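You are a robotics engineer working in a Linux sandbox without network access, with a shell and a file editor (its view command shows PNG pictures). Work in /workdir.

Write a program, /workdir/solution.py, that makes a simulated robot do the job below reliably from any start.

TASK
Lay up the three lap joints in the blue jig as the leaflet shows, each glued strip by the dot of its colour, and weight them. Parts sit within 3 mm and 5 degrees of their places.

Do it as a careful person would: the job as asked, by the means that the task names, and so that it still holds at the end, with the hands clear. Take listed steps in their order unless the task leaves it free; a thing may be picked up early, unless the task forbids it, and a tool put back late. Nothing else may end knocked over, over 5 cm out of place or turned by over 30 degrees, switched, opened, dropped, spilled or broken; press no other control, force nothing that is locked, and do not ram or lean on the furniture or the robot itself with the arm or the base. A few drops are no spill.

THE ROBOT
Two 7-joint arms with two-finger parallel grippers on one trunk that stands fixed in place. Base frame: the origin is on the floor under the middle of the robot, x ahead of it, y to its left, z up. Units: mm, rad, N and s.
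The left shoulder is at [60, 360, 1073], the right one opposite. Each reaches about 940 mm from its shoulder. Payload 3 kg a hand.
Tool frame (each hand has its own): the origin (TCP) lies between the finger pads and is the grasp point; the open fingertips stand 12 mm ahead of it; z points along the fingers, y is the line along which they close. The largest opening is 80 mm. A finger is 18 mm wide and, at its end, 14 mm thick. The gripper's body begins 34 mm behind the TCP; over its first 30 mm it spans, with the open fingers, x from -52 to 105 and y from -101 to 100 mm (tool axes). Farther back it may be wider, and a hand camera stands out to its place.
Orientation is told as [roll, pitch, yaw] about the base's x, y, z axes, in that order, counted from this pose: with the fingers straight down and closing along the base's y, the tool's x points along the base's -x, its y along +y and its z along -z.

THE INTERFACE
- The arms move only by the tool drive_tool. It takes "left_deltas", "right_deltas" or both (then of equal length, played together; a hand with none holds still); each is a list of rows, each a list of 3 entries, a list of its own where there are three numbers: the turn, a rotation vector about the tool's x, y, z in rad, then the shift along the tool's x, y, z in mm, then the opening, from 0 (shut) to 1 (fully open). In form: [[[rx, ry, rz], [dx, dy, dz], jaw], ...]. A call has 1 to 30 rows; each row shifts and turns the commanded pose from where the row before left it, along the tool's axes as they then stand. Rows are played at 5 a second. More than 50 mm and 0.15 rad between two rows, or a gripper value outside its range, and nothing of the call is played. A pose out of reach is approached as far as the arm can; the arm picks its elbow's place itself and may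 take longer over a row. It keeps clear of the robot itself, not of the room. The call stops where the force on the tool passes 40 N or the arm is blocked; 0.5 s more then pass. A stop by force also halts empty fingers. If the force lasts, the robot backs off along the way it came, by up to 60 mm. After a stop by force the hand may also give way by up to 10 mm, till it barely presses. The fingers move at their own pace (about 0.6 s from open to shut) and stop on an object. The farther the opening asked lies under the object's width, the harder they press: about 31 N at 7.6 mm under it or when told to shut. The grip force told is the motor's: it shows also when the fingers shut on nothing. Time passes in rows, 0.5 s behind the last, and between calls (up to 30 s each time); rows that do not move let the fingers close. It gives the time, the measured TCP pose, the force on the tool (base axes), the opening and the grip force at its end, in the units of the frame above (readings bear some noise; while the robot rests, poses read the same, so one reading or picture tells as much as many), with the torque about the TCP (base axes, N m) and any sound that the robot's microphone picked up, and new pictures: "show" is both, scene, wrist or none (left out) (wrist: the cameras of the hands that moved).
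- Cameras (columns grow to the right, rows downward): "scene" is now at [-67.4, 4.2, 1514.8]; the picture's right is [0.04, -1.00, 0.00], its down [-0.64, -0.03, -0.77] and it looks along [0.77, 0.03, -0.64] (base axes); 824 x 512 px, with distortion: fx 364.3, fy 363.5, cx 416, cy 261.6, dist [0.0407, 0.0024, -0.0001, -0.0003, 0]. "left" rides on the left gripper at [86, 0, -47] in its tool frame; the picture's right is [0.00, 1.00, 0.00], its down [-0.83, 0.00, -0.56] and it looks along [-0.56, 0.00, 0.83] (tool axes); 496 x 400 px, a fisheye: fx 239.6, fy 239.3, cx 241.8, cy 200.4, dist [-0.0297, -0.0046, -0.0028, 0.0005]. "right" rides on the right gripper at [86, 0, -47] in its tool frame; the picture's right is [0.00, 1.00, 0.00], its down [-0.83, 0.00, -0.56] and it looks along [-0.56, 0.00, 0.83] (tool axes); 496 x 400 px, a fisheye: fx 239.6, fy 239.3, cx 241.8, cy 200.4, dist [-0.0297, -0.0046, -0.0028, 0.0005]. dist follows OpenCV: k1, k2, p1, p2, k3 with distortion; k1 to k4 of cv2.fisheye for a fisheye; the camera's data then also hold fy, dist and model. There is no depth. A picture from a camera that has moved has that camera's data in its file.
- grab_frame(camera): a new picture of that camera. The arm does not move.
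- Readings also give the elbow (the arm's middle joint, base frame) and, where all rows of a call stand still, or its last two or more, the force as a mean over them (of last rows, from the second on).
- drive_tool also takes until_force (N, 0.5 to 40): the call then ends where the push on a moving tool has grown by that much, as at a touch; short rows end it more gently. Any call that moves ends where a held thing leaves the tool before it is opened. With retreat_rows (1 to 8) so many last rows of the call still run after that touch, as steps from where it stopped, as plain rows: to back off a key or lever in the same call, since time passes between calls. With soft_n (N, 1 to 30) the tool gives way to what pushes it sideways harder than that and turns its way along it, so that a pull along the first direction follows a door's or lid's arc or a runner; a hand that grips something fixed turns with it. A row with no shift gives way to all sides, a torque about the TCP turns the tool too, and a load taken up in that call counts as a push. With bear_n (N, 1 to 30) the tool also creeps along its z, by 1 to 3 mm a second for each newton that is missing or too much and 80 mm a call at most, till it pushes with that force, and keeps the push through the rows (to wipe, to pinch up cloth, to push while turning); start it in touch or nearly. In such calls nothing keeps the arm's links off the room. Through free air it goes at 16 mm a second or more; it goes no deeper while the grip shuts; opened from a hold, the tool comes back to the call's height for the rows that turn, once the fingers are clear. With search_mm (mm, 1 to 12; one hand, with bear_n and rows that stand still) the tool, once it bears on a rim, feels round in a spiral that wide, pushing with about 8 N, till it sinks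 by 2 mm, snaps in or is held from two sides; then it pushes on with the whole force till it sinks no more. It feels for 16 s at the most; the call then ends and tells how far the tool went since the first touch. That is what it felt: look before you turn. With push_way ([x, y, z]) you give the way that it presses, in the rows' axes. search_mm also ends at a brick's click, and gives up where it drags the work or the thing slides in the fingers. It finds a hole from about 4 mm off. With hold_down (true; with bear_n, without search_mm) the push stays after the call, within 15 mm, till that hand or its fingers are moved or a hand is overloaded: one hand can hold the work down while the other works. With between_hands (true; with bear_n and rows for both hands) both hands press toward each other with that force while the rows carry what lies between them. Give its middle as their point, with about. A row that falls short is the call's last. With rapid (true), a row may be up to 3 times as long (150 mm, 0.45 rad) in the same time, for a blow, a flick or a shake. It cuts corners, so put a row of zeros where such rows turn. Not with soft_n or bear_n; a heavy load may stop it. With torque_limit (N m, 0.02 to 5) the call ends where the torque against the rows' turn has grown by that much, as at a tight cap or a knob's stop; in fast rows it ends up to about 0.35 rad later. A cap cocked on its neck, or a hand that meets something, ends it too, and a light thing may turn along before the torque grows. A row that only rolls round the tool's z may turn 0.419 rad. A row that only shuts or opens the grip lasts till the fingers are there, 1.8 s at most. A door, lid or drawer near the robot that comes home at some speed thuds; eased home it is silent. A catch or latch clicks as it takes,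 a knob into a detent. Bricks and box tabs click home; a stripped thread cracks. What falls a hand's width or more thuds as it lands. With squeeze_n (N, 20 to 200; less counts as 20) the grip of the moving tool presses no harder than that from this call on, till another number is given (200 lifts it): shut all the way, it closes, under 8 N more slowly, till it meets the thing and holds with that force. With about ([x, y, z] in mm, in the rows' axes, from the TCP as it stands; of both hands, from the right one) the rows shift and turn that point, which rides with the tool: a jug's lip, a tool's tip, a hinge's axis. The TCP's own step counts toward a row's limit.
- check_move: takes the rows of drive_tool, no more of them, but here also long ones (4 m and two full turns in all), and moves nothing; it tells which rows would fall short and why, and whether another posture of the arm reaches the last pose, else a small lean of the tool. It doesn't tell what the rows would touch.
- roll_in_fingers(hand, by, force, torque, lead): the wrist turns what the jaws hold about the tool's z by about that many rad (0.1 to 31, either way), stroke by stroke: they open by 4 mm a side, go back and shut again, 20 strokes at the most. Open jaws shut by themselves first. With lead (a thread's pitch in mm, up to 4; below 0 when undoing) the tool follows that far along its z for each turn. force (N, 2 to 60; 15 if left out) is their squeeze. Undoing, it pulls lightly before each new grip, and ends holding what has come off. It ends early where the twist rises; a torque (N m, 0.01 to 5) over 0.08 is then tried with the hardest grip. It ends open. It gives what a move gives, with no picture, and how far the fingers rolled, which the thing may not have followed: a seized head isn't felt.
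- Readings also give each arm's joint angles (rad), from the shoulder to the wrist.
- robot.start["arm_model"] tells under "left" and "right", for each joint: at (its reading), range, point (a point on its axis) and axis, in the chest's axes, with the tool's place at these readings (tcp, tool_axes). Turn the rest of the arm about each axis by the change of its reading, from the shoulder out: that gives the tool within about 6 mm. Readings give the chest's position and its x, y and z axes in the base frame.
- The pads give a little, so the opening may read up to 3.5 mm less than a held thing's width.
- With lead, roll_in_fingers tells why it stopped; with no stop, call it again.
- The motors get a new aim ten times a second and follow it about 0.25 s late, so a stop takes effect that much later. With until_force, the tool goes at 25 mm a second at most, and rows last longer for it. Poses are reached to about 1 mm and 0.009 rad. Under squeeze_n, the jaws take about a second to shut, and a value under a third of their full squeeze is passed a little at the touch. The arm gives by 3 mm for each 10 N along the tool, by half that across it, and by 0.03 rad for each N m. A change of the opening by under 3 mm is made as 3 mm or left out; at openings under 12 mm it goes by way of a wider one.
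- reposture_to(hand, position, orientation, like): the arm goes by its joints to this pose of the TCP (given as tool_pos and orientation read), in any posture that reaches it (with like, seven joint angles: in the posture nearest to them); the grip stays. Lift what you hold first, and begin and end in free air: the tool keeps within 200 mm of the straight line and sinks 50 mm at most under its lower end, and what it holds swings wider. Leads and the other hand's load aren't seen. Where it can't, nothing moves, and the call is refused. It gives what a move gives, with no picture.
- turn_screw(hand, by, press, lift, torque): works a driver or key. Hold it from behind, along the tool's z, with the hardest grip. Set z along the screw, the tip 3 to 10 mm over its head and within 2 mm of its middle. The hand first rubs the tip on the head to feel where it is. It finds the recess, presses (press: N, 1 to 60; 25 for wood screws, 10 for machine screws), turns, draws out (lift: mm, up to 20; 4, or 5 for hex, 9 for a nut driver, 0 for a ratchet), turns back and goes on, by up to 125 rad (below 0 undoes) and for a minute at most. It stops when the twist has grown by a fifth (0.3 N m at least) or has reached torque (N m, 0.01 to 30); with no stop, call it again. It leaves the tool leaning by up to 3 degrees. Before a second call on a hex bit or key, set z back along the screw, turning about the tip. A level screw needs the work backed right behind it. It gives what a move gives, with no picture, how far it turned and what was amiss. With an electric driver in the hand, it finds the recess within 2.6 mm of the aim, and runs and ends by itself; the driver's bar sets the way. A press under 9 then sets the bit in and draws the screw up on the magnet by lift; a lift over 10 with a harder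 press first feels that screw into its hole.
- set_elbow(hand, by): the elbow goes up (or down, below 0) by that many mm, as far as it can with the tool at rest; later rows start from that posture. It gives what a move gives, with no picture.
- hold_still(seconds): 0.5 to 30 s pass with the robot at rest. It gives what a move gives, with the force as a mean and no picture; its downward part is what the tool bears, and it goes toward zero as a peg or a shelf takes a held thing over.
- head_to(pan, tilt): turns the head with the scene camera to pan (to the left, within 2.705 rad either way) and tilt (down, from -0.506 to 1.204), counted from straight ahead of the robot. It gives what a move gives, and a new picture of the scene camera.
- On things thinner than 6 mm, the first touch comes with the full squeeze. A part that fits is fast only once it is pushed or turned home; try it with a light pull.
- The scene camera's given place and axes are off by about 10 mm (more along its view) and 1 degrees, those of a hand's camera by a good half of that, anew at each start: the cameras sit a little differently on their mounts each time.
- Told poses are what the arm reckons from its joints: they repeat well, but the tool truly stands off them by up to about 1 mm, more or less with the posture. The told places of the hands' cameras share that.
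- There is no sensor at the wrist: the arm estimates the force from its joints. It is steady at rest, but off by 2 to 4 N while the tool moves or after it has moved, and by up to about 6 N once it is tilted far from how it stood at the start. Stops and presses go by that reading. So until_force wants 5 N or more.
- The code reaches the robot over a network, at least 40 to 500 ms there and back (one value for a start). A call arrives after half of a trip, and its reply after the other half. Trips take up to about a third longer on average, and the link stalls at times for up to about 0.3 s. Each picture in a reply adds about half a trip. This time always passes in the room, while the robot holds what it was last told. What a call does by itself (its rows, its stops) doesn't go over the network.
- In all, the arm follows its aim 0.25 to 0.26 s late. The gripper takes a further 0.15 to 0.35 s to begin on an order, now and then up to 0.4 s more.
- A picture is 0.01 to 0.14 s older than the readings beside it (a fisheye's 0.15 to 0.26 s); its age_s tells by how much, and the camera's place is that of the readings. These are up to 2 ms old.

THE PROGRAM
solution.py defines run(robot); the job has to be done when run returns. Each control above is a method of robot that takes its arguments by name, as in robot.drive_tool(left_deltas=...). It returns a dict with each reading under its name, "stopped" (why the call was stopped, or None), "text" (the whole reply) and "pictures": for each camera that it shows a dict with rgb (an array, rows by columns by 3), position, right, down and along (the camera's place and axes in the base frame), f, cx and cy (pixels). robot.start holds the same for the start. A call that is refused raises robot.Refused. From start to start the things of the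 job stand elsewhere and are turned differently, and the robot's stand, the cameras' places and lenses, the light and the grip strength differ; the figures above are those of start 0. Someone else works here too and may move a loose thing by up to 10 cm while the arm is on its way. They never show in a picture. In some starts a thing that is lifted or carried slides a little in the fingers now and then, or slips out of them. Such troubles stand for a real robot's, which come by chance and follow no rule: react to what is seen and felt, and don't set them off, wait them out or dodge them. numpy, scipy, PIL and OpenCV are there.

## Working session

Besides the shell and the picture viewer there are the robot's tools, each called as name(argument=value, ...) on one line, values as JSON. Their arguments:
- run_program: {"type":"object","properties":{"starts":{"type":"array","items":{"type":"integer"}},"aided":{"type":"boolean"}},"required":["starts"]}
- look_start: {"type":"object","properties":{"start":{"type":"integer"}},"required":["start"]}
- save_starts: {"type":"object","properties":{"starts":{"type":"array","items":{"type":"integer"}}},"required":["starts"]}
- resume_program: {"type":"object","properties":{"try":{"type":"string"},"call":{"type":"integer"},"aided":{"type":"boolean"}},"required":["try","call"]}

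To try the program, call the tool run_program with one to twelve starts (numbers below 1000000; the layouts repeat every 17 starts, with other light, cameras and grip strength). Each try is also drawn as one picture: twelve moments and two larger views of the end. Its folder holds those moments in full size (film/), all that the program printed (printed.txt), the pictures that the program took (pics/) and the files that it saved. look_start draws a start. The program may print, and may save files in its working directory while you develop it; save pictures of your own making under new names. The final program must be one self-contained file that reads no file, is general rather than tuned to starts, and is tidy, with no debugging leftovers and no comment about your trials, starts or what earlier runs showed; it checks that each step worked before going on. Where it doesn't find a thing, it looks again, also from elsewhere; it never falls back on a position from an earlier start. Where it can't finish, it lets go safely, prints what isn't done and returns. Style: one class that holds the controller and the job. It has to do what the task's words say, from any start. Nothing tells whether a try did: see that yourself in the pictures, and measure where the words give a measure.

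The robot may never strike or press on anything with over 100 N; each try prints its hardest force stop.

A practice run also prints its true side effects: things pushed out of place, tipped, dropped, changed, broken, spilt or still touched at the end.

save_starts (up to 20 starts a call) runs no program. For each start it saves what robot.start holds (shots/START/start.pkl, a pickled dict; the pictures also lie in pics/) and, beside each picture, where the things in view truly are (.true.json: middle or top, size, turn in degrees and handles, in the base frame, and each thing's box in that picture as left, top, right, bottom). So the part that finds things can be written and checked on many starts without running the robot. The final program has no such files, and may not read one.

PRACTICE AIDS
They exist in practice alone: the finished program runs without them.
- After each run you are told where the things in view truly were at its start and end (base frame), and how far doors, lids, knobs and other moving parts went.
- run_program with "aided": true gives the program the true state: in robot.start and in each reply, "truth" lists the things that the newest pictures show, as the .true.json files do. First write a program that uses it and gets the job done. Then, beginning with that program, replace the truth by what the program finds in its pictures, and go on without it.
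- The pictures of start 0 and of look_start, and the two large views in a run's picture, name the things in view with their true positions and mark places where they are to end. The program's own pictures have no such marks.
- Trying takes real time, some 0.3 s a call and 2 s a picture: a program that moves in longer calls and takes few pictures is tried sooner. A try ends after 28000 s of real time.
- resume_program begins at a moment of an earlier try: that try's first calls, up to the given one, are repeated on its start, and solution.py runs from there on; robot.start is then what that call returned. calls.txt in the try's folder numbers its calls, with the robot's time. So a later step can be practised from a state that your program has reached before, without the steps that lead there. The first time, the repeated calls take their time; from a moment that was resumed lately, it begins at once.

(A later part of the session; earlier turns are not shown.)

```bash
cd /workdir && sed -n '/def tint/,$p' src/30_vision.py && cat src/35_jig.py && cat dev/debug.py
```

```text
    def tint(colours):
        """The name of the colour of a patch, judged where glare has washed it out least."""
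        if len(colours) < 3:
            return None
        depth = np.ptp(colours, axis=1) / (colours.max(1) + 10)
        red, green, blue = np.median(colours[depth >= np.percentile(depth, 60)], 0)
        top = max(red, green, blue) + 10
        if min(green - red, 2 * (green - blue)) > 0.14 * top:
            return "green"
        if red - blue < 0.2 * top:
            return "silver"
        share = (green - blue) / (red - blue)
        return "red" if share < 0.2 else "orange"

    def face_tint(self, views, frame, spots):
        return self.tint(np.vstack([self.colours(view, frame, spots) for view in views]))

    # ------------------------------------------------------------------ fitting outlines

    @staticmethod
    def jig_outline(eye, close):
        """The jig's edges. Close by, the laid strips hide its rails, but its pins and posts show well."""
        pegs = [trunk(0, y, 7.9, POST_SHOULDER - 3, -PLATE_DROP, eye, 6) for y in (POST_Y, -POST_Y)]
        if close:
            pegs += [trunk(0, y, 3.9, POST_HEIGHT - 9, POST_SHOULDER, eye, 4) for y in (POST_Y, -POST_Y)]
            for y, s in itertools.product(RAILS, (1, -1)):
                pegs.append(trunk(s * PIN_X, y, 2.9, 6, 0, eye, 3) + [arc(s * PIN_X, y, PIN_HEIGHT - 0.3, 1.4, 4)])
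                pegs += [trunk(s * GUIDE_X, v, 3, 5, -PLATE_DROP, eye, 5) + [arc(s * GUIDE_X, v, GUIDE_HEIGHT, 1.4, 4)]
                         for v in (y + GUIDE_Y, y - GUIDE_Y)]
        return ([(run, PLATE_DROP) for y in RAILS for run in oblong(y, 0, 96.1, 8.05, 24, 4)]
                + [(arc(DOT_X, y, -PLATE_DROP, 8, 14), 0) for y in RAILS]
                + [(run, 0) for run in oblong(0, -PLATE_DROP - 1.1, 119.6, 99.5, 16, 16)]
                + [(np.vstack(peg), 0) for peg in pegs])

    @staticmethod
    def weight_outline(eye, stem):
        """A weight's edges: its head's rims and wall, and what of its stem the head leaves in view."""
        radius, out = SHAPES["weight"].a, np.hypot(eye[0], eye[1])
        half = np.pi if eye[2] > 0 else 1.1
        runs = [arc(0, 0, -0.5, radius - 0.3, int(9 * half), np.arctan2(eye[1], eye[0]), half)]
        if out > 2 * radius:
            runs += trunk(0, 0, radius - 0.15, -2, 0.7 - HEAD_HEIGHT, eye, 10)
            hidden = HEAD_HEIGHT + 2 + radius * max(eye[2] + HEAD_HEIGHT, 0) / (out - radius)
            if stem and hidden < 60:
                runs += trunk(0, 0, STEM_RADIUS, -hidden, -SHAPES["weight"].height, eye, 10)
        return [(run, 0) for run in runs]

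    def outline(self, kind, eye):
        """A thing's edges as seen from eye, in its own frame: runs of points, each with the height of its side."""
        if kind in ("jig", "close jig"):
            return self.jig_outline(eye, kind == "close jig")
        if kind in ("weight", "bare weight"):
            return self.weight_outline(eye, kind == "bare weight")
        shape = SHAPES[kind]
        rim = [arc(0, 0, 0, shape.a, 36)] if shape.round else oblong(0, 0, shape.a, shape.b, 24, 8)
        return [(run, shape.height) for run in rim + [arc(x, 0, 0, r, 14, half=-np.pi) for x, r in shape.holes]]

    def samples(self, view, kind, frame, screens, lower=False):
        """The outline's points: own places, pixels, directions in the picture, run numbers, and which are in view.

        With lower, they lie on the other edge that may show there: the foot of a side that faces the camera,
        the top of a strip's glue, or the inner rim of a chamfer.
        """
        eye = apply(inverse(frame), view.eye[:3, 3])
        runs = self.outline(kind, eye)
        table = np.vstack([points for points, _ in runs])
        run = np.repeat(np.arange(len(runs)), [len(points) for points, _ in runs])
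        own, way = table[:, :3], table[:, 3:]
        if lower:
            facing = np.cross(eye - own, way)[:, 2] > 0
            glue = (own[:, 0] < GLUE_X) & (kind == "strip")
            chamfer = CHAMFER * (run >= 4) * (kind == "bar")
            own += chamfer[:, None] * np.cross(way, (0, 0, 1))
            own[:, 2] += np.where(facing, -np.array([height for _, height in runs])[run], GLUE_HEIGHT * glue - chamfer)
        at = self.project(view, apply(frame, own))
        along = unit(self.project(view, apply(frame, own + 0.2 * way)) - at)
        return own, at, along, run, self.visible(view, apply(frame, own), screens)

    def edges(self, view, kind, frame, reach, screens=()):
        """For each point of the outline in view, the clearest edge within reach pixels across it."""
        own, at, along, run, seen = (np.concatenate(pair) for pair in zip(
            *(self.samples(view, kind, frame, screens, lower) for lower in (False, True))))
        across = along @ np.array([[0.0, 1.0], [-1.0, 0.0]])
        steps = np.arange(-reach - 3, reach + 3.1, 0.5)
        lines = at[:, None] + steps[:, None] * across[:, None]
        profile = np.mean([self.pixels(view.image, lines + k * along[:, None]) for k in (-1, 0, 1)], 0)
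        slope = 2 * np.linalg.norm(gaussian_filter1d(profile, 1.6, axis=1, order=1, mode="nearest"), axis=2)
        worth = (np.where(slope == maximum_filter(slope, (1, 3)), slope, 0) / (1 + (steps / reach) ** 2))[:, 6:-6]
        best = worth.argmax(1) + 6
        before, top, after = (slope[np.arange(len(own)), best + k] for k in (-1, 0, 1))
        offset = steps[best] + 0.25 * np.clip((before - after) / (before - 2 * top + after - 1e-6), -1, 1)
        good = (top > 5) & (top >= before) & (top >= after)
        # Of a side's upper and lower edge, the clearer one counts.
        count = len(own) // 2
        pick = np.arange(count) + count * (worth.max(1) * seen).reshape(2, count).argmax(0)
        pick = pick[seen[:count]]
        return Record(own=own[pick], at=(at + offset[:, None] * across)[pick], across=across[pick],
                      offset=offset[pick], good=good[pick], run=run[pick])

    def misses(self, view, found, frame, eye=None):
        away = self.project(view, apply(frame, found.own), eye) - found.at
        return (away * found.across).sum(1)[found.good]

    @staticmethod
    def solve(errors, values, spread, scale):
        """Robust least squares, with each value drawn to zero as its spread says."""
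        for _ in range(4):
            now = errors(values)
            rates = np.stack([errors(values + step) - now for step in np.eye(len(values)) * 1e-4], 1) * 1e4
            trusted = rates.T / (1 + (now / scale) ** 2)
            values = values - np.linalg.solve(trusted @ rates + np.diag(spread ** -2.0),
                                              trusted @ now + values / spread ** 2)
        return values

    def fit(self, kind, frame, views, spread, screens=(), reaches=(4, 2.5, 2)):
        """Pull an outline onto the pictures' edges. Gives its pose and how well it is borne out."""
        values = np.zeros(6)
        for reach in reaches:
            found = [self.edges(view, kind, frame @ pose(*values), reach, screens) for view in views]
            values = self.solve(
                lambda v: np.concatenate([self.misses(view, f, frame @ pose(*v)) for view, f in zip(views, found)]),
                values, np.maximum(spread, 1e-5), reach / 4)
        frame = frame @ pose(*values)
        found = [self.edges(view, kind, frame, 2, screens) for view in views]
        hit = np.concatenate([f.good & (np.abs(f.offset) < 1.3) for f in found])
        run = np.concatenate([f.run for f in found])
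        shares = {int(r): hit[run == r].mean() for r in np.unique(run) if (run == r).sum() >= 4}
        return Record(pose=frame, shares=shares, support=np.mean(list(shares.values())) if len(hit) >= 20 else 0.0)

    def best_of(self, kind, frames, views, screens=(), blur=1.2):
        """Of poses near the first one, that whose outline lies best on the pictures' edges."""
        frames = np.array(frames)
        scores = np.zeros(len(frames))
        for view in views:
            own, _, along, run, seen = self.samples(view, kind, frames[0], screens)
            if not seen.any():
                continue
            own, along, run = own[seen], along[seen], run[seen]
            if blur not in view.slopes:
                view.slopes[blur] = self.slopes(view.image, blur)
            for first in range(0, len(frames), 2000):
                some = frames[first:first + 2000]
                at = self.project(view, own @ some[:, :3, :3].transpose(0, 2, 1) + some[:, None, :3, 3])
                worth = self.edge_worth(self.pixels(view.slopes[blur], at), *along.T)
                scores[first:first + 2000] += worth @ np.bincount(run)[run] ** -0.5
        return frames[scores.argmax()]

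    def climb(self, kind, frame, views, spread, screens=()):
        """Shift and tilt a pose by ever smaller random steps, keeping those that fit the pictures better."""
        chance = np.random.default_rng(0)
        pivot = pose(z=-min(SHAPES[kind.split()[-1]].height, HEAD_HEIGHT) / 2)
        for share, blur in ((1, 2), (1, 2), (0.6, 2), (0.6, 1.2), (0.35, 1.2), (0.2, 1.2)):
            steps = chance.normal(size=(900, 6)) * (chance.random((900, 6)) < 0.6) * spread * share
            moves = pivot @ np.array([np.eye(4)] + [pose(*step) for step in steps]) @ inverse(pivot)
            frame = self.best_of(kind, frame @ moves, views, screens, blur)
        return frame

    @staticmethod
    def around(frame, **ranges):
        """The frame itself, then a grid of poses about it; each range is (how far, step)."""
        axes = [np.arange(-far, far + step / 2, step) for far, step in ranges.values()]
        return [frame] + [frame @ pose(**dict(zip(ranges, values))) for values in itertools.product(*axes)]

    def sweep(self, kind, view, middle, rest, count):
        """Where a picture looks most like the outline of a part that has the height and lean of the pose rest."""
        step = 1.5
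        image, seen, places = self.from_above(view, middle, rest[2, 3], 480, step)
        slopes = self.slopes(image, 0.9)
        worth = [np.where(seen, self.edge_worth(slopes, np.cos(a), np.sin(a)), 0.2).astype(np.float32)
                 for a in np.arange(24) * np.pi / 24]
        runs = [run[::2] for run, _ in self.outline(kind, 1e6 * rest[2, :3])]
        table = (np.vstack(runs).reshape(-1, 3) @ rest[:3, :3].T).reshape(-1, 6)
        share = np.concatenate([np.full(len(run), len(run) ** -0.5, np.float32) for run in runs])
        rim, n = int(np.abs(table[:, :2]).max() / step) + 4, len(image)
        worth = [np.pad(w, rim) for w in worth]
        yaws = {"strip": range(0, 360, 3), "bar": range(0, 180, 2), "bare weight": range(0, 360, 5)}.get(kind, [0])
        best, best_yaw = np.zeros((n, n), np.float32), np.zeros((n, n))
        for yaw in np.radians(yaws):
            shifts = np.rint(apply(pose(yaw=yaw), table[:, :3])[:, :2] / step).astype(int) + rim
            ways = np.rint((np.arctan2(table[:, 4], table[:, 3]) + yaw) * 24 / np.pi).astype(int) % 24
            score = sum(s * worth[way][j:j + n, i:i + n] for (i, j), way, s in zip(shifts, ways, share))
            best_yaw[score > best] = yaw
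            best = np.maximum(best, score)
        tops = np.argwhere((best == maximum_filter(best, 15)) & (best > 0.33 * share.sum()) & seen)
        tops = sorted(map(tuple, tops), key=lambda cell: -best[cell])[:count]
        return [pose(*places[cell][:2], yaw=best_yaw[cell]) @ rest for cell in tops]

    # ------------------------------------------------------------------ the jig

    def spot_jig(self, view, middle, size):
        """Where a picture shows a blue plate with three pale rails, up to a half turn; or None."""
        step, height = 3.0, self.bench + RAIL_HEIGHT - 4
        image, seen, places = self.from_above(view, middle, height, size, step)
        blue = np.clip((image[..., 2] - image[..., 0]) / (image.sum(-1) + 30), 0, 0.15) * seen
        blue = (blue + 1e-4 * image[..., 1] / 255).astype(np.float32)
        # A grey board has much the same shape, so a match counts only as far as the place is blue.
        enough = np.minimum(cv2.blur(blue, (51, 51))[56:-56, 56:-56] / 0.028, 1)
        x, y = np.meshgrid(*[np.arange(-56, 57) * step] * 2)
        best, found = 0.5, None
        for yaw in np.radians(np.arange(0, 180, 3)):
            u, v = np.abs(x * np.cos(yaw) + y * np.sin(yaw)), np.abs(y * np.cos(yaw) - x * np.sin(yaw))
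            model = (u < 120) & (v < 100) & ~((u < 96) & ((v < 8) | (np.abs(v - RAILS[0]) < 8)))
            model = cv2.GaussianBlur(model.astype(np.float32), (0, 0), 1)
            _, score, _, (i, j) = cv2.minMaxLoc(enough * cv2.matchTemplate(blue, model, cv2.TM_CCOEFF_NORMED))
            if score > best:
                best, found = score, pose(*places[j + 56, i + 56, :2], self.bench + RAIL_HEIGHT, yaw=yaw)
        return found

    def match_jig(self, view, guess):
        """The jig's pose in a hand picture, from a guess that may be a half turn and 2 cm off."""
        fits = []
        for height in (0, -9, 9):
            near = self.around(raised(guess, height), x=(21, 1.5), y=(21, 1.5), yaw=(0.06, 0.02))
            start = self.best_of("jig", near, [view])
            fits += [self.fit("jig", start @ pose(yaw=turn), [view], (9, 9, 9, 0.02, 0.02, 0.1), (), (6, 4, 2.5, 2))
                     for turn in (0, np.pi)]
            if max(fit.support for fit in fits) > 0.9:
                break
        return max(fits, key=lambda fit: fit.support)

    def calibrate(self, views, jigs):
        """From several pictures of the jig: its pose, the camera's true mount, and the worst picture's miss."""
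        level = pose(*np.mean([jig[:3, 3] for jig in jigs], 0), yaw=numbers(jigs[0])[5])
        found = [self.edges(view, "jig", jig, 2) for view, jig in zip(views, jigs)]
        values, spread = np.zeros(10), np.array([6, 6, 6, 0.012, 0.012, 0.012, 20, 20, 20, 0.05])

        def errors(v):
            jig, mount = level @ pose(*v[6:9], yaw=v[9]), pose(*v[:6])
            return [self.misses(view, f, jig, view.told @ mount) for view, f in zip(views, found)]

        for scale in (8, 2, 1):
            values = self.solve(lambda v: np.concatenate(errors(v)), values, spread, scale)
        worst = max(np.median(np.abs(misses)) for misses in errors(values))
        return level @ pose(*values[6:9], yaw=values[9]), pose(*values[:6]), worst

    def glimpse_jig(self):
        """The jig's rough pose, from the head's camera."""
        for pan, down in ((0, 0.7), (0.5, 0.7), (-0.5, 0.7), (0, 0.5), (0, 0.95), (0.25, 0.6), (-0.25, 0.6)):
            self.reply = self.robot.head_to(pan=pan, tilt=down)
            jig = self.spot_jig(self.make_view(self.reply, "scene"), (700, 0), 1400)
            if jig is not None:
                return jig
        raise RuntimeError("the jig was not found")

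    def look_at(self, spot, yaw, pitch, back, height):
        """A picture of a spot on the bench, with the TCP that far back from it and above the bench."""
        shoulder = SHOULDER[self.hand][:2]
        out = np.array(spot[:2]) - back * np.array([np.cos(yaw), np.sin(yaw)]) - shoulder
        place = shoulder + unit(out) * min(np.linalg.norm(out), 740)
        self.travel(pose(*place, self.bench + height, 0, pitch, yaw) @ DOWN)
        return self.look()

    def measure_jig(self, guess):
        """Look at the jig from four sides, to find both it and the working hand's camera. Gives the pictures."""
        outlooks = (0, 0, 20, 170), (-1.6, 0.3, 0, 135), (0, -0.4, 90, 130), (1.3, 0, 20, 145)
        for lift, swing in ((0, 0), (15, 0), (30, 0.2), (10, -0.2), (45, 0)):
            views, jigs = [], []
            heading = np.arctan2(*(guess[:2, 3] - SHOULDER[self.hand][:2])[::-1]) + swing
            for turn, pitch, back, height in outlooks:
                view = self.look_at(guess[:3, 3], heading + SIDE[self.hand] * turn, pitch, back, height + lift)
                spotted = self.spot_jig(view, guess[:2, 3], 640)
                fit = self.match_jig(view, guess if spotted is None else spotted)
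                if fit.support > 0.66:
                    guess = pose(*fit.pose[:2, 3], guess[2, 3], yaw=numbers(fit.pose)[5])
                    views.append(view)
                    jigs.append(fit.pose)
            if len(views) >= 3:
                jig, mount, worst = self.calibrate(views, jigs)
                if worst < 1.5:
                    self.jig, self.bench, self.mount[self.hand] = jig, jig[2, 3] - RAIL_HEIGHT, mount
                    for view in views:
                        view.eye = view.told @ mount
                    return views
            elif not views:
                self.park()
                guess = self.glimpse_jig()
        raise RuntimeError("the jig could not be measured")

    def find_leaflet(self, views):
        """The leaflet that leans behind the jig, as steps of blocks. Its foot is a long pale edge on the bench."""
        step = 2.0
        maps = [self.from_above(view, self.jig[:2, 3] + (180, 0), self.bench, 1000, step) for view in views]
        places = maps[0][2]
        pale = sum(image.min(-1) * seen for image, seen, _ in maps) / np.maximum(sum(seen for _, seen, _ in maps), 1)
        behind = np.abs(places[..., 0] - self.jig[0, 3] - 220) < 120
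        x, y = np.meshgrid(*[np.arange(-110, 111) * step] * 2)
        best, foot = 35.0, None
        for yaw in np.radians(np.arange(-30, 31)):
            u, v = x * np.cos(yaw) + y * np.sin(yaw), y * np.cos(yaw) - x * np.sin(yaw)
            model = np.sign(u) * (np.abs(u) < 12) * (np.abs(v) < LEAFLET_HALF_WIDTH)
            _, score, _, (i, j) = cv2.minMaxLoc(cv2.filter2D(pale, -1, 2 * model / np.abs(model).sum()) * behind)
            if score > best:
                best, foot = score, pose(*places[j, i], yaw=yaw)
        heights = np.arange(0, LEAFLET_HEIGHT, 5) if foot is not None else []
        return [(foot @ pose(50 + LEAFLET_SLOPE * z, 0, z), 50, LEAFLET_HALF_WIDTH + 5) for z in heights]

    def list_seats(self, views):
        """The places of the parts in the jig's frame, in the leaflet's order, the farthest rail first."""
        rails = sorted(RAILS, key=lambda y: -apply(self.jig, (0, y, 0))[0])
        dots = {y: self.face_tint(views, self.jig, arc(DOT_X, y, -PLATE_DROP, 4, 8)[:, :3]) for y in rails}
        if set(dots.values()) != set(STRIP_COLOURS):
            return []

        def seat(name, kind, place, clear_at, colour=None, glued=False):
            """clear_at is the height above the rails at which the part is free of its pins or hole."""
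            entry = clear_at + SHAPES[kind].height - place[2, 3]
            return Record(name=name, kind=kind, place=place, entry=entry, colour=colour, glued=glued, filled=False)

        x, joints = PIN_X - SHAPES["strip"].holes[0][0], dots.items()
        return ([seat(f"glued {c} strip", "strip", pose(-x, y, 2, yaw=np.pi), PIN_HEIGHT, c, True) for y, c in joints]
                + [seat(f"disc of the {c} joint", "disc", pose(PIN_X, y, 2.5), PIN_HEIGHT) for y, c in joints]
                + [seat(f"plain {c} strip", "strip", pose(x, y, 4.5), PIN_HEIGHT, c) for y, c in joints]
                + [seat("guide bar", "bar", pose(0, 0, 36, yaw=np.pi / 2), POST_HEIGHT)]
                + [seat(f"weight on the {c} joint", "weight", pose(0, y, 70.5), 36) for y, c in joints])



# ---- practice-only logging
import time as _time, pickle as _pickle, traceback as _tb
np.set_printoptions(precision=2, suppress=True, linewidth=200)
import builtins as _b
_log = open('log.txt', 'w')
def print(*a):
    _b.print(*a, file=_log, flush=True)
    if not str(a[0]).startswith((' ', '==')): _b.print(*a)
def _n(f):
    v = numbers(f); return '[%.2f %.2f %.2f | %.1f %.1f %.1f]' % (*v[:3], *np.degrees(v[3:]))
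class Debug(LapJointJob):
    count = 0; calls = 0; quiet = False; last_view = None; marks = []
    def drive(self, stances, step=38.0, **o):
        ok = super().drive(stances, step, **o)
        h = self.hand; r = self.reply; m = numbers(self.tool @ DOWN) - self.aim[h]; m[3:] = wrap(m[3:]) * 1000
        if not o.get('show'):
            print(f"   t{r['time_s']:.1f} {h[0]} {_n(self.tool @ DOWN)} miss {m.round(1)} F {r[h + '_ft_force']} w {r[h + '_width']} sp {self.reach(h, self.tool)[0]:.0f} q {np.array(r[h + '_joint angles'])}",
                  '' if ok else 'NOT THERE ' + str(r['stopped'])[:110] + (' REACH' if 'out of reach' in r['text'] else ''),
                  ' '.join(l for l in r['text'].split('\n') if 'sound' in l.lower() or 'heard' in l.lower()))
        return ok
    def flush(self):
        v = self.last_view
        if v is None: return
        im = cv2.resize(np.clip(v.image, 0, 255).astype(np.uint8), None, fx=2, fy=2, interpolation=cv2.INTER_CUBIC)
        for kind, fr, scr in self.marks:
            f = self.edges(v, kind, fr, 2, scr); at = self.project(v, apply(fr, f.own))
            for p, g in zip(at, f.good & (np.abs(f.offset) < 1.3)):
                cv2.circle(im, (int((p[0] + .5) * 2), int((p[1] + .5) * 2)), 1, (0, 255, 0) if g else (255, 0, 255), -1)
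        cv2.putText(im, str(self.count), (8, 30), 0, 1, (255, 255, 0), 2)
        cv2.imwrite(f'v{self.count:03d}.jpg', im[..., ::-1])
        d = dict(vars(v)); d['image'] = None; d['slopes'] = {}
        _pickle.dump(dict(view=d, gain=self.gain, marks=self.marks, state=self.state, truth=self.truth), open(f'v{self.count:03d}.pkl', 'wb'))
        self.last_view = None
    def look(self):
        self.flush(); v = super().look(); self.count += 1; self.last_view = v; self.marks = []
        self.state = _pickle.dumps({k: x for k, x in vars(self).items() if k in ('aim', 'opening', 'hand', 'gain', 'mount', 'bench', 'jig', 'seats', 'loose', 'load', 'stands', 'fixtures', 'leaflet', 'failed_grasps', 'missed', 'boards', 'racks')}); self.truth = self.reply.get('truth')
        if self.reply.get('truth') and self.load:
            T = [t for t in self.reply['truth'] if self.load.kind in t['name'].split()[-1]]
            if T:
                t = min(T, key=lambda t: np.linalg.norm(np.array(t['centre']) - v.tool[:3, 3])); print('      truth', t['name'], t['centre'], t['yaw'], t['tilt'], t['foot_top_z'])
        return v
    def fit(self, kind, frame, views, spread, screens=(), reaches=(4, 2.5, 2)):
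        f = super().fit(kind, frame, views, spread, screens, reaches)
        if not self.quiet:
            self.marks.append((kind, f.pose, screens))
            print(f"    v{self.count} fit {kind} {_n(f.pose)} d {_n(inverse(frame) @ f.pose)} sup {f.support:.2f}", np.array(list(f.shares.values())).round(1) if 'jig' not in kind else len(f.shares))
        return f
    def scan(self, spot, turn=0.0, seat=None):
        self.quiet = True; t = _time.process_time(); super().scan(spot, turn, seat); self.quiet = False
        print('  detect', spot, 'v%d' % self.count, '%.1fs' % (_time.process_time() - t), 'lacking', [s.name for s in self.seats if self.lacking(s)])
        for p in self.loose:
            if not self.at_home(p): print('     ', p.kind, p.colour, p.glued, _n(p.pose), 'sup %.2f' % p.support, p.level)
            self.marks.append((self.looks(p.kind, p.pose), p.pose, ()))
    def find_leaflet(self, views):
        r = super().find_leaflet(views); print('  leaflet', _n(r[0][0] @ pose(-50)) if r else None); return r
    def plan(self, part, goal=None):
        t = _time.process_time(); r = super().plan(part, goal); t = _time.process_time() - t
        if t > 3 or not r: print('   %splan' % ('' if r else '!!no '), 'aside' if goal is None else 'direct', '%.1fs' % t)
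        return r
    def drag(self, plan):
        print('  DRAG', plan.shift.round(), plan.hand, _n(plan.press @ DOWN), 'part', _n(plan.part.pose)); return super().drag(plan)
    def sink(self, seat, goal):
        r = super().sink(seat, goal); print(f'      sunk {r} {self.heights(goal).min():.1f} {self.heights(goal).max():.1f}'); return r
    def workable(self, goal):
        r = super().workable(goal)
        if not r: print('   !!unworkable')
        return r
    def see_load(self, view):
        g = self.load.gripped; r = super().see_load(view)
        if g is not self.load.gripped: print(f'   !!slid v{self.count}', _n(inverse(g) @ self.load.gripped))
        if not r: print(f'   !!load not seen v{self.count} holding', self.holding())
        return r
    def unwind(self):
        r = super().unwind()
        if r: print('   !!unwound', self.reply[self.hand + '_joint angles'])
        return r
    def set_aside(self):
        print('   !!set aside'); return super().set_aside()
    def seek_jig(self):
        print('   !!seek jig'); return super().seek_jig()
    def inspect(self, seat, spin):
        r = super().inspect(seat, spin); k, f, _ = self.marks[-1]
        if k == seat.kind: print('      lies', np.linalg.norm(self.offsets(k, f, self.jig @ seat.place @ pose(yaw=spin)), axis=1).max().round(1))
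        if not r: print('   !!inspect failed')
        return r
    def match_jig(self, view, guess):
        self.quiet = True; f = super().match_jig(view, guess); self.quiet = False
        self.marks.append(('jig', f.pose, ())); print(f'    v{self.count} match', _n(f.pose), '%.2f' % f.support); return f
    def calibrate(self, *a):
        r = super().calibrate(*a); print('  calibrated', _n(r[0]), 'res %.2f' % r[2], _n(r[1])); return r
    def lay(self, seat):
        print('== LAY', seat.name); return super().lay(seat)
    def take(self, plan):
        print('  TAKE', plan.hand if plan.way == 'lay' else plan.hand + 'aside', 'cost %.1f' % plan.cost, 'grip', _n(plan.grip @ DOWN), 'spins', round(np.degrees(plan.take_spin)), round(np.degrees(plan.put_spin)), 'part', _n(plan.part.pose))
        r = super().take(plan); print('  taken' if r else '  TAKE FAILED'); return r
    def misfit(self, kind, frame, goal):
        m = super().misfit(kind, frame, goal); print('      misfit %.2f' % m, _n(inverse(goal) @ frame)); return m


def run(robot):
    job = Debug(robot)
    try:
        job.run()
    except Exception:
        print(_tb.format_exc())
    job.flush()
```

```bash
cd /workdir && ls runs | tail -40 | tr '\n' ' '; echo; cat dev/drop.py; cat src/50_plan.py
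```

```text
032_start159 032_start160 032_start161 032_start162 032_start163 032_start164 032_start165 032_start166 032_start167 032_start168 032_start172 032_start174 033_start172 034_start172 035_start172 036_start172 037_start300 037_start301 037_start302 037_start303 037_start304 037_start305 037_start306 037_start307 038_start308 038_start309 038_start310 038_start311 039_start175 039_start176 039_start177 039_start178 039_start179 039_start180 039_start181 039_start182 039_start183 039_start184 039_start185 039_start186 


# ---- practice-only: let parts go on the way, to try the recovery
class DropRobot:
    def __init__(self, robot): self._r = robot; self.armed = None
    def __getattr__(self, n): return getattr(self._r, n)
    def drive_tool(self, **kw):
        job = self.job; key = job.hand + '_deltas'; rows = kw[key]
        if job.stage: job.stage += 1
        if self.armed and job.load and job.stage == self.armed[0]:
            k = int(self.armed[1] * len(rows)); self.armed = None
            wide = (2 * SHAPES[job.load.kind].b + 4) / 80; still = [[0, 0, 0], [0, 0, 0], 0]
            rows = [list(r) for r in rows] + [list(still) for _ in range(6)]
            rows = rows[:min(k + 6, 30)]
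            for r in rows[max(k - 1, 0):k + 3]: r[2] = wide
            self._r.drive_tool(**{key: rows})
            r = dict(self._r.drive_tool(**{key: [still]})); r['stopped'] = 'DROPPED (practice)'
            return r
        return self._r.drive_tool(**kw)
class Dropper(Debug):
    stage = None
    def lay(self, seat):
        name = seat.name.split()[0]
        self.robot.armed = (self.rng.choice([2, 3], p=[0, 1]), FAR * self.rng.random()) if self.rng.random() < CHANCE[name] else None
        self.seat = seat; self.scans = 0
        if name in SKIP: return
        if seat.kind == 'weight' and not any(p.kind == 'bar' for p in self.laid()): return
        try:
            return super().lay(seat)
        except RuntimeError as e:
            print(' GAVE UP', e); self.seats = [s for s in self.seats if s is not seat]
            if self.load and self.holding(): self.set_aside()
            self.load = None
    def approach(self, seat, spin):
        self.stage = 1; r = super().approach(seat, spin); self.stage = None; return r
    def scan(self, spot, turn=0.0, seat=None):
        if self.stands:
            self.scans += 1
            if self.scans > SCANS: raise RuntimeError('too many scans')
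        self.seen = {}; super().scan(spot, turn, seat)
        if not self.stands: return
        homes = [(s.kind, apply(s.pose, (0, 0, -SHAPES[s.kind].height / 2))) for s in self.stands + self.laid()]
        for t in self.seen.values():
            k = t['name'].split()[-1]
            if k in SHAPES and not any(k == q and np.linalg.norm(c - t['centre']) < 4 for q, c in homes):
                print('      TRUE', t['name'], t['centre'], 'yaw', t['yaw'], 'tilt', t['tilt'], t['foot_top_z'], 'in jig', apply(inverse(self.jig), t['centre']).round())
    def look(self):
        v = super().look()
        for t in self.reply.get('truth') or (): getattr(self, 'seen', {})[t['name'], tuple(t['centre'])] = t
        return v
def run(robot):
    r = DropRobot(robot); job = r.job = Dropper(r)
    job.rng = np.random.default_rng(int(np.asarray(robot.start['pictures']['scene']['rgb']).sum()) + SEED)
    try:
        job.run()
    except Exception:
        print(_tb.format_exc())
    job.flush()
SEED = 12
SCANS = 9
FAR = 0.9
SKIP = ()
CHANCE = dict(glued=0, disc=1, plain=0, guide=0, weight=1)
    # ------------------------------------------------------------------ planning grips

    def laid(self):
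        """The parts that are in the jig, with their poses in the base frame."""
        return [Record(kind=seat.kind, pose=self.jig @ seat.place) for seat in self.seats if seat.filled]

    @staticmethod
    def block(kind, frame):
        shape = SHAPES[kind]
        return frame, shape.a, shape.b, shape.round, shape.height

    @staticmethod
    def middle(kind, frame):
        """The middle of a part, or of a weight's head."""
        return apply(frame, (0, 0, -min(SHAPES[kind].height, HEAD_HEIGHT) / 2))

    @staticmethod
    def heading(part):
        """Which way a part's length runs, seen from above."""
        x, y = part.pose[:2, 2 if part.kind == "weight" else 0]
        return np.arctan2(y, x)

    def footing(self):
        """The jig with what is laid in it, and the leaflet, each piece as the arguments of solid()."""
        blocks = [(self.jig @ pose(z=-PLATE_DROP), 120, 100)] + self.leaflet
        for y, side in itertools.product(RAILS, (1, -1)):
            blocks += [(self.jig @ pose(48 * side, y), 48, 8),
                       (self.jig @ pose(PIN_X * side, y, PIN_HEIGHT), 3, 3, True),
                       (self.jig @ pose(GUIDE_X * side, y + GUIDE_Y, GUIDE_HEIGHT), 2.8, 2.8, True),
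                       (self.jig @ pose(GUIDE_X * side, y - GUIDE_Y, GUIDE_HEIGHT), 2.8, 2.8, True)]
        for y in (POST_Y, -POST_Y):
            blocks += [(self.jig @ pose(0, y, POST_SHOULDER), 8, 8, True),
                       (self.jig @ pose(0, y, POST_HEIGHT), 4, 4, True)]
        return blocks + [self.block(part.kind, part.pose) for part in self.laid()]

    def ground(self, margin, without=None):
        """The heights of all that is on the bench, but for one part."""
        parts = [self.block(part.kind, part.pose) for part in self.loose if part is not without]
        return self.height_map(self.footing() + self.fixtures + parts, margin)

    def height_map(self, blocks, margin):
        """A map of heights, a cell to the millimetre, with each block widened by the margin."""
        heights = np.full(MAP_SIZE[::-1], self.bench, np.float32)
        solids = [solid(frame, a + margin, b + margin, *more) for frame, a, b, *more in blocks]
        for points in sorted(solids, key=lambda points: points[:, 2].max()):
            hull = cv2.convexHull(np.rint(8 * (points[:, :2] - MAP_CORNER)).astype(np.int32))
            cv2.fillConvexPoly(heights, hull, float(points[:, 2].max()), shift=3)
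        return heights

    @staticmethod
    def surface(low, high, step):
        """Points on the faces of a box."""
        axes = [np.linspace(a, b, int((b - a) / step) + 2) for a, b in zip(low, high)]
        points = np.stack(np.meshgrid(*axes), -1).reshape(-1, 3)
        return points[((points <= low) | (points >= high)).any(1)]

    def hand_cloud(self, kind=None):
        """Points on the hand's surface as it opens round such a part, or shut; all but the pads keep 2 mm off."""
        openings = (2 * SHAPES[kind].b, 2 * SHAPES[kind].b + JAW_PLAY) if kind else (0, 0)
        return np.vstack([self.surface(low - 2 * (number > 1), high + 2 * (number > 1), max(4, -high[2] / 6))
                          for number, (low, high) in enumerate(self.hand_boxes(*openings))])

    @staticmethod
    def gaps(heights, points):
        """How far each point lies above a map of heights."""
        i, j = np.clip(np.rint(points[:, :2] - MAP_CORNER).astype(int), 0, np.array(MAP_SIZE) - 1).T
        return points[:, 2] - heights[j, i]

    def clearance(self, heights, points):
        return self.gaps(heights, points).min()

    @classmethod
    def body(cls, kind):
        """Points on a part's surface, in its own frame."""
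        shape = SHAPES[kind]
        if not shape.round:
            return cls.surface(np.array([-shape.a, -shape.b, -shape.height]), np.array([shape.a, shape.b, 0]), 4)
        return np.vstack([arc(0, 0, -z, shape.a if z <= HEAD_HEIGHT else STEM_RADIUS, 16)[:, :3]
                          for z in np.linspace(0, shape.height, int(shape.height / 6) + 1 + (kind == "disc"))])

    def settle(self, part):
        """Lift a part's pose out of what lies under it, as the pictures tell heights least well."""
        sunk = -self.clearance(self.ground(-2, part), apply(part.pose, self.body(part.kind)))
        if 0 < sunk < 3:
            part.pose = raised(part.pose, sunk)

    @staticmethod
    def fingertips(tool):
        return apply(tool, [(0, 20, 12), (0, -20, 12)])

    @staticmethod
    def depth(grip):
        """How far below a part's top the fingertips reach, at one or many poses of the tool in the part's frame."""
        return 9 * np.abs(grip[..., 2, 0]) - 12 * grip[..., 2, 2] - grip[..., 2, 3]

    def pose_cost(self, hand, tool, cloud, grounds):
        """How awkward it is to work at this pose; infinite if the hand cannot."""
        spare, twist = self.reach(hand, tool)
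        if abs(twist) > TWIST_RANGE - 0.02 or spare < LEAST_SPARE or tool[2, 2] > -0.25:
            return np.inf
        if self.clearance(grounds[0], apply(tool, cloud[::23])) < 0:
            return np.inf
        points = apply(tool, cloud)
        spare, room = min(spare, self.reach(hand, raised(tool, 45))[0]), self.clearance(grounds[0], points)
        if spare < LEAST_SPARE or room < 0:
            return np.inf
        tips = self.fingertips(tool)
        failures = sum(max(1 - min(np.abs(tips - old).max(), np.abs(tips[::-1] - old).max()) / 40, 0)
                       for old in self.failed_grasps)
        camera_out = max(tool[0, 0], 0)
        return (0.3 * max(25 - spare, 0) + 20 * max(abs(twist) - TWIST_RANGE + 0.2, 0) + 0.3 * abs(twist)
                + 4 * camera_out + 3 * (room < 1.5) + 12 * failures
                + sum(2 * (self.clearance(wider, points) < 0) for wider in grounds[1:]))

    @staticmethod
    def list_grips(kind):
        """Ways to hold a part, the plainest first: each a cost and the tool's pose in the part's frame."""
        shape, grips = SHAPES[kind], []
        sides = (0, np.pi) if kind == "strip" else (0,)
        offsets = {"strip": range(-46, 47, 4), "bar": (0, -25, 25, -50, 50, -70, 70, -90, 90),
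                   "disc": (0,), "weight": (0, -3, 3, -5, 5, -7, 7)}[kind]
        pitches = range(-110, 111, 5) if kind == "weight" else range(-50, 51, 5)
        rolls = (0,) if kind == "weight" else {s * r for s in (1, -1) for r in (0, 3, 5, 7, 12, 18, 25, 33, 42)}
        pad = np.array(list(itertools.product(np.linspace(-9, 9, 37), [0], np.linspace(-6, 12, 37))))
        for side, offset, pitch, roll, depth in itertools.product(sides, offsets, pitches, rolls, shape.depths):
            p, r = np.radians(pitch), np.radians(roll)
            lean = pose(z=12 * np.cos(p) + 9 * abs(np.sin(p)) - shape.b * abs(np.sin(r)) - depth, pitch=p) @ DOWN
            # The hand is shifted so that the middle of what its pads cover lies at the offset.
            x, _, z = apply(lean, pad).T
            covered = (z < 0) & (z > -shape.height)
            grip = pose(offset, roll=r, yaw=side) @ pose(-x[covered].mean() if covered.any() else 0) @ lean
            cost = (0.25 * abs(pitch) + 0.3 * max(-10 - pitch, 0) + 0.8 * max(pitch - 35, 0) + 0.4 * abs(roll)
                    + DEPTH_COSTS[shape.depths.index(depth)] + {"bar": 0.1, "weight": 2}.get(kind, 0) * abs(offset))
            if kind == "strip":
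                # A strip is best held near its hole, and with the camera over that end.
                cost += 0.08 * abs(offset - 14) + 0.5 * max(abs(offset) - 30, 0) + 2.5 * (side == 0)
                cost += 12 * (offset - 9 < GLUE_X)
            if depth < shape.height + 2 < 10:
                # At the very tips, only pads that lie square get a hold.
                cost += 0.8 * (abs(pitch) + abs(roll))
            grips.append((cost, grip))
        return sorted(grips, key=lambda entry: entry[0])

    @staticmethod
    def upright(kind, grip):
        """The grip, turned with the part about its length till the fingers close level, as for setting it aside."""
        lean = np.arctan(grip[2, 1] / grip[1, 1])
        return pose(z=SHAPES[kind].b * abs(np.sin(lean)), roll=-lean) @ grip

    def best_spot(self, hand, kind, frames, grip, cloud, grounds):
        """The cheapest of these poses and of their turns under which the part looks the same: cost, pose, turn."""
        spins = {"strip": [0], "bar": [0, np.pi]}.get(kind, np.radians(np.arange(0, 360, 6)))
        return min(((self.pose_cost(hand, frame @ pose(yaw=spin) @ grip, cloud, grounds), frame, spin)
                    for frame in frames for spin in spins), key=lambda spot: spot[0], default=(np.inf, None, 0))

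    def free_stands(self, kind, without=None):
        """The poses in which such a part could be set on a stand that nothing else lies on."""
        heights, shape = self.ground(1, without), SHAPES[kind]
        top = self.surface(np.array([-shape.a, -shape.b, 0]), np.array([shape.a, shape.b, 0]), 4)
        stands = [stand.pose @ pose(yaw=turn) for stand in self.stands for turn in (0, np.pi)[:1 + (kind == "strip")]
                  if stand.kind == kind and self.clearance(heights, apply(stand.pose, top)) > 1.6]
        return stands + (self.free_beds(kind, 6, without) if kind == "weight" else [])

    def free_beds(self, kind, margin, without=None):
        """The poses in which such a part could lie in the open on a board; a weight with its top toward an arm."""
        heights, body, shape, beds = self.ground(margin, without), self.body(kind), SHAPES[kind], []
        for (frame, a, b), u, v in itertools.product(self.boards, *[np.linspace(-1, 1, 7)] * 2):
            spot = frame @ pose(u * (a - 30), v * (b - 30), 0.1)
            if kind == "weight":
                dx, dy = min((shoulder[:2] - spot[:2, 3] for shoulder in SHOULDER.values()), key=np.linalg.norm)
                lying = pose(*spot[:3, 3], pitch=np.pi / 2, yaw=np.arctan2(dy, dx)) @ pose(z=HEAD_HEIGHT / 2)
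                beds.append(raised(lying, shape.a))
            else:
                beds += [spot @ pose(z=shape.height, yaw=k * np.pi / 2) for k in range(1 if shape.round else 4)]
        return [bed for bed in beds if self.clearance(heights, apply(bed, body)) > 0]

    def plan(self, part, goal=None):
        """The best way to take a part from where it lies to the goal pose, or else to a free stand; or None."""
        kind, cloud = part.kind, self.hand_cloud(part.kind)
        self.settle(part)
        grounds = [self.ground(margin, part) for margin in MARGINS]
        goals = self.free_stands(kind, part) if goal is None else [goal]
        if kind not in self.grips:
            self.grips[kind] = self.list_grips(kind)
        best = Record(cost=np.inf)
        for (cost, grip), hand in itertools.product(self.grips[kind], SIDE):
            if cost >= best.cost:
                break
            take_cost, _, take_spin = self.best_spot(hand, kind, [part.pose], grip, cloud, grounds)
            if cost + take_cost < best.cost:
                put_grip = self.upright(kind, grip) if goal is None else grip
                put_cost, _, put_spin = self.best_spot(hand, kind, goals, put_grip, cloud, grounds)
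                cost += put_cost + take_cost + (hand != self.hand)
                if cost < best.cost:
                    best = Record(way="aside" if goal is None else "lay", cost=cost, part=part, hand=hand, grip=grip,
                                  take_spin=take_spin, put_spin=put_spin)
        return best if best.cost < np.inf else None

    def roomy_shifts(self, part, room):
        """The straight, free shifts after which a hand would have room to take a part from above, the best first."""
        shape, cloud, middle = SHAPES[part.kind], self.hand_cloud(part.kind), self.middle(part.kind, part.pose)
        ground, *grounds = (self.ground(margin, part) for margin in (-1, room, room + 2.5, room + 5.5))
        body = apply(part.pose, self.body(part.kind))
        tips = body[:, 2].min() + (10 if part.kind == "weight" else 2)
        frame = pose(*middle[:2], tips + 12, yaw=self.heading(part))
        tools = [frame @ pose(x * shape.a, yaw=turn) @ DOWN
                 for x in ((0,) if shape.round else np.linspace(-0.5, 0.9, 8))
                 for turn in np.arange(0, 2 * np.pi, np.pi / 18 if part.kind == "disc" else np.pi)]
        sunk, front, found = np.mean(self.gaps(ground, body) < -2), min(middle[0], self.jig[0, 3] - 100), []
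        walls = [numbers(wall)[5] + k * np.pi / 2 for wall, *_ in [(self.jig,)] + self.boards for k in range(4)]
        for angle in [*self.heading(part) + np.arange(24) * np.pi / 12, *walls]:
            for far in range(6, 160, 6):
                shift = far * np.array([np.cos(angle), np.sin(angle), 0])
                if np.mean(self.gaps(ground, body + shift) < -2) > sunk + 0.01 or middle[0] + shift[0] < front:
                    break
                cost = min(self.pose_cost(hand, pose(*shift) @ tool, cloud, grounds) for hand in SIDE for tool in tools)
                propped = self.gaps(ground, body * (1, 1, 0) + shift).min() < -body[:, 2].min() - 4
                found.append((cost + 0.05 * far + 10 * propped, shift))
        return [shift for cost, shift in sorted(found, key=lambda entry: entry[0]) if cost < np.inf]

    def list_presses(self, part, cloud, grounds):
        """Ways to set the shut fingertips on a part, the plainest first: each a cost, a hand and the tool's pose."""
        shape, presses = SHAPES[part.kind], []
        spots = [(12 * np.hypot(x, y), apply(part.pose, (x * shape.a, y * shape.b, 0)))
                 for x in (0, 0.4, -0.4) for y in (0, 0.4, -0.4, 0.7, -0.7)]
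        if part.kind == "weight":
            spots = [(0, self.middle(part.kind, part.pose) + (0, 0, shape.a))]
        for (cost, spot), hand, turn, pitch in itertools.product(spots, SIDE, range(24), np.arange(-2, 3) * 0.15):
            corner = pose(9 * np.sign(pitch), 0, 12)
            tool = pose(*spot, pitch=pitch, yaw=self.heading(part) + turn * np.pi / 12) @ DOWN @ inverse(corner)
            presses.append((cost + 30 * abs(pitch) + self.pose_cost(hand, tool, cloud, grounds), hand, tool))
        return sorted((press for press in presses if press[0] < np.inf), key=lambda press: press[0])

    def plan_drag(self, part):
        """A way to drag a hemmed-in part into the open, if need be with little room for the hand; or None."""
        cloud, shifts = self.hand_cloud(), self.roomy_shifts(part, 3.5) or self.roomy_shifts(part, MARGINS[0])
        for margin, surcharge in ((1, 0), (-1.5, DRAG_COST)):
            grounds = [self.ground(margin, part)]
            for shift, (cost, hand, tool) in itertools.product(shifts, self.list_presses(part, cloud, grounds)):
                if all(self.pose_cost(hand, pose(*shift * share) @ tool, cloud, grounds) < np.inf
                       for share in np.arange(8, 0, -1) / 8):
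                    return Record(way="drag", cost=cost + DRAG_COST + surcharge, part=part, hand=hand, press=tool,
                                  shift=shift)
        return None
```

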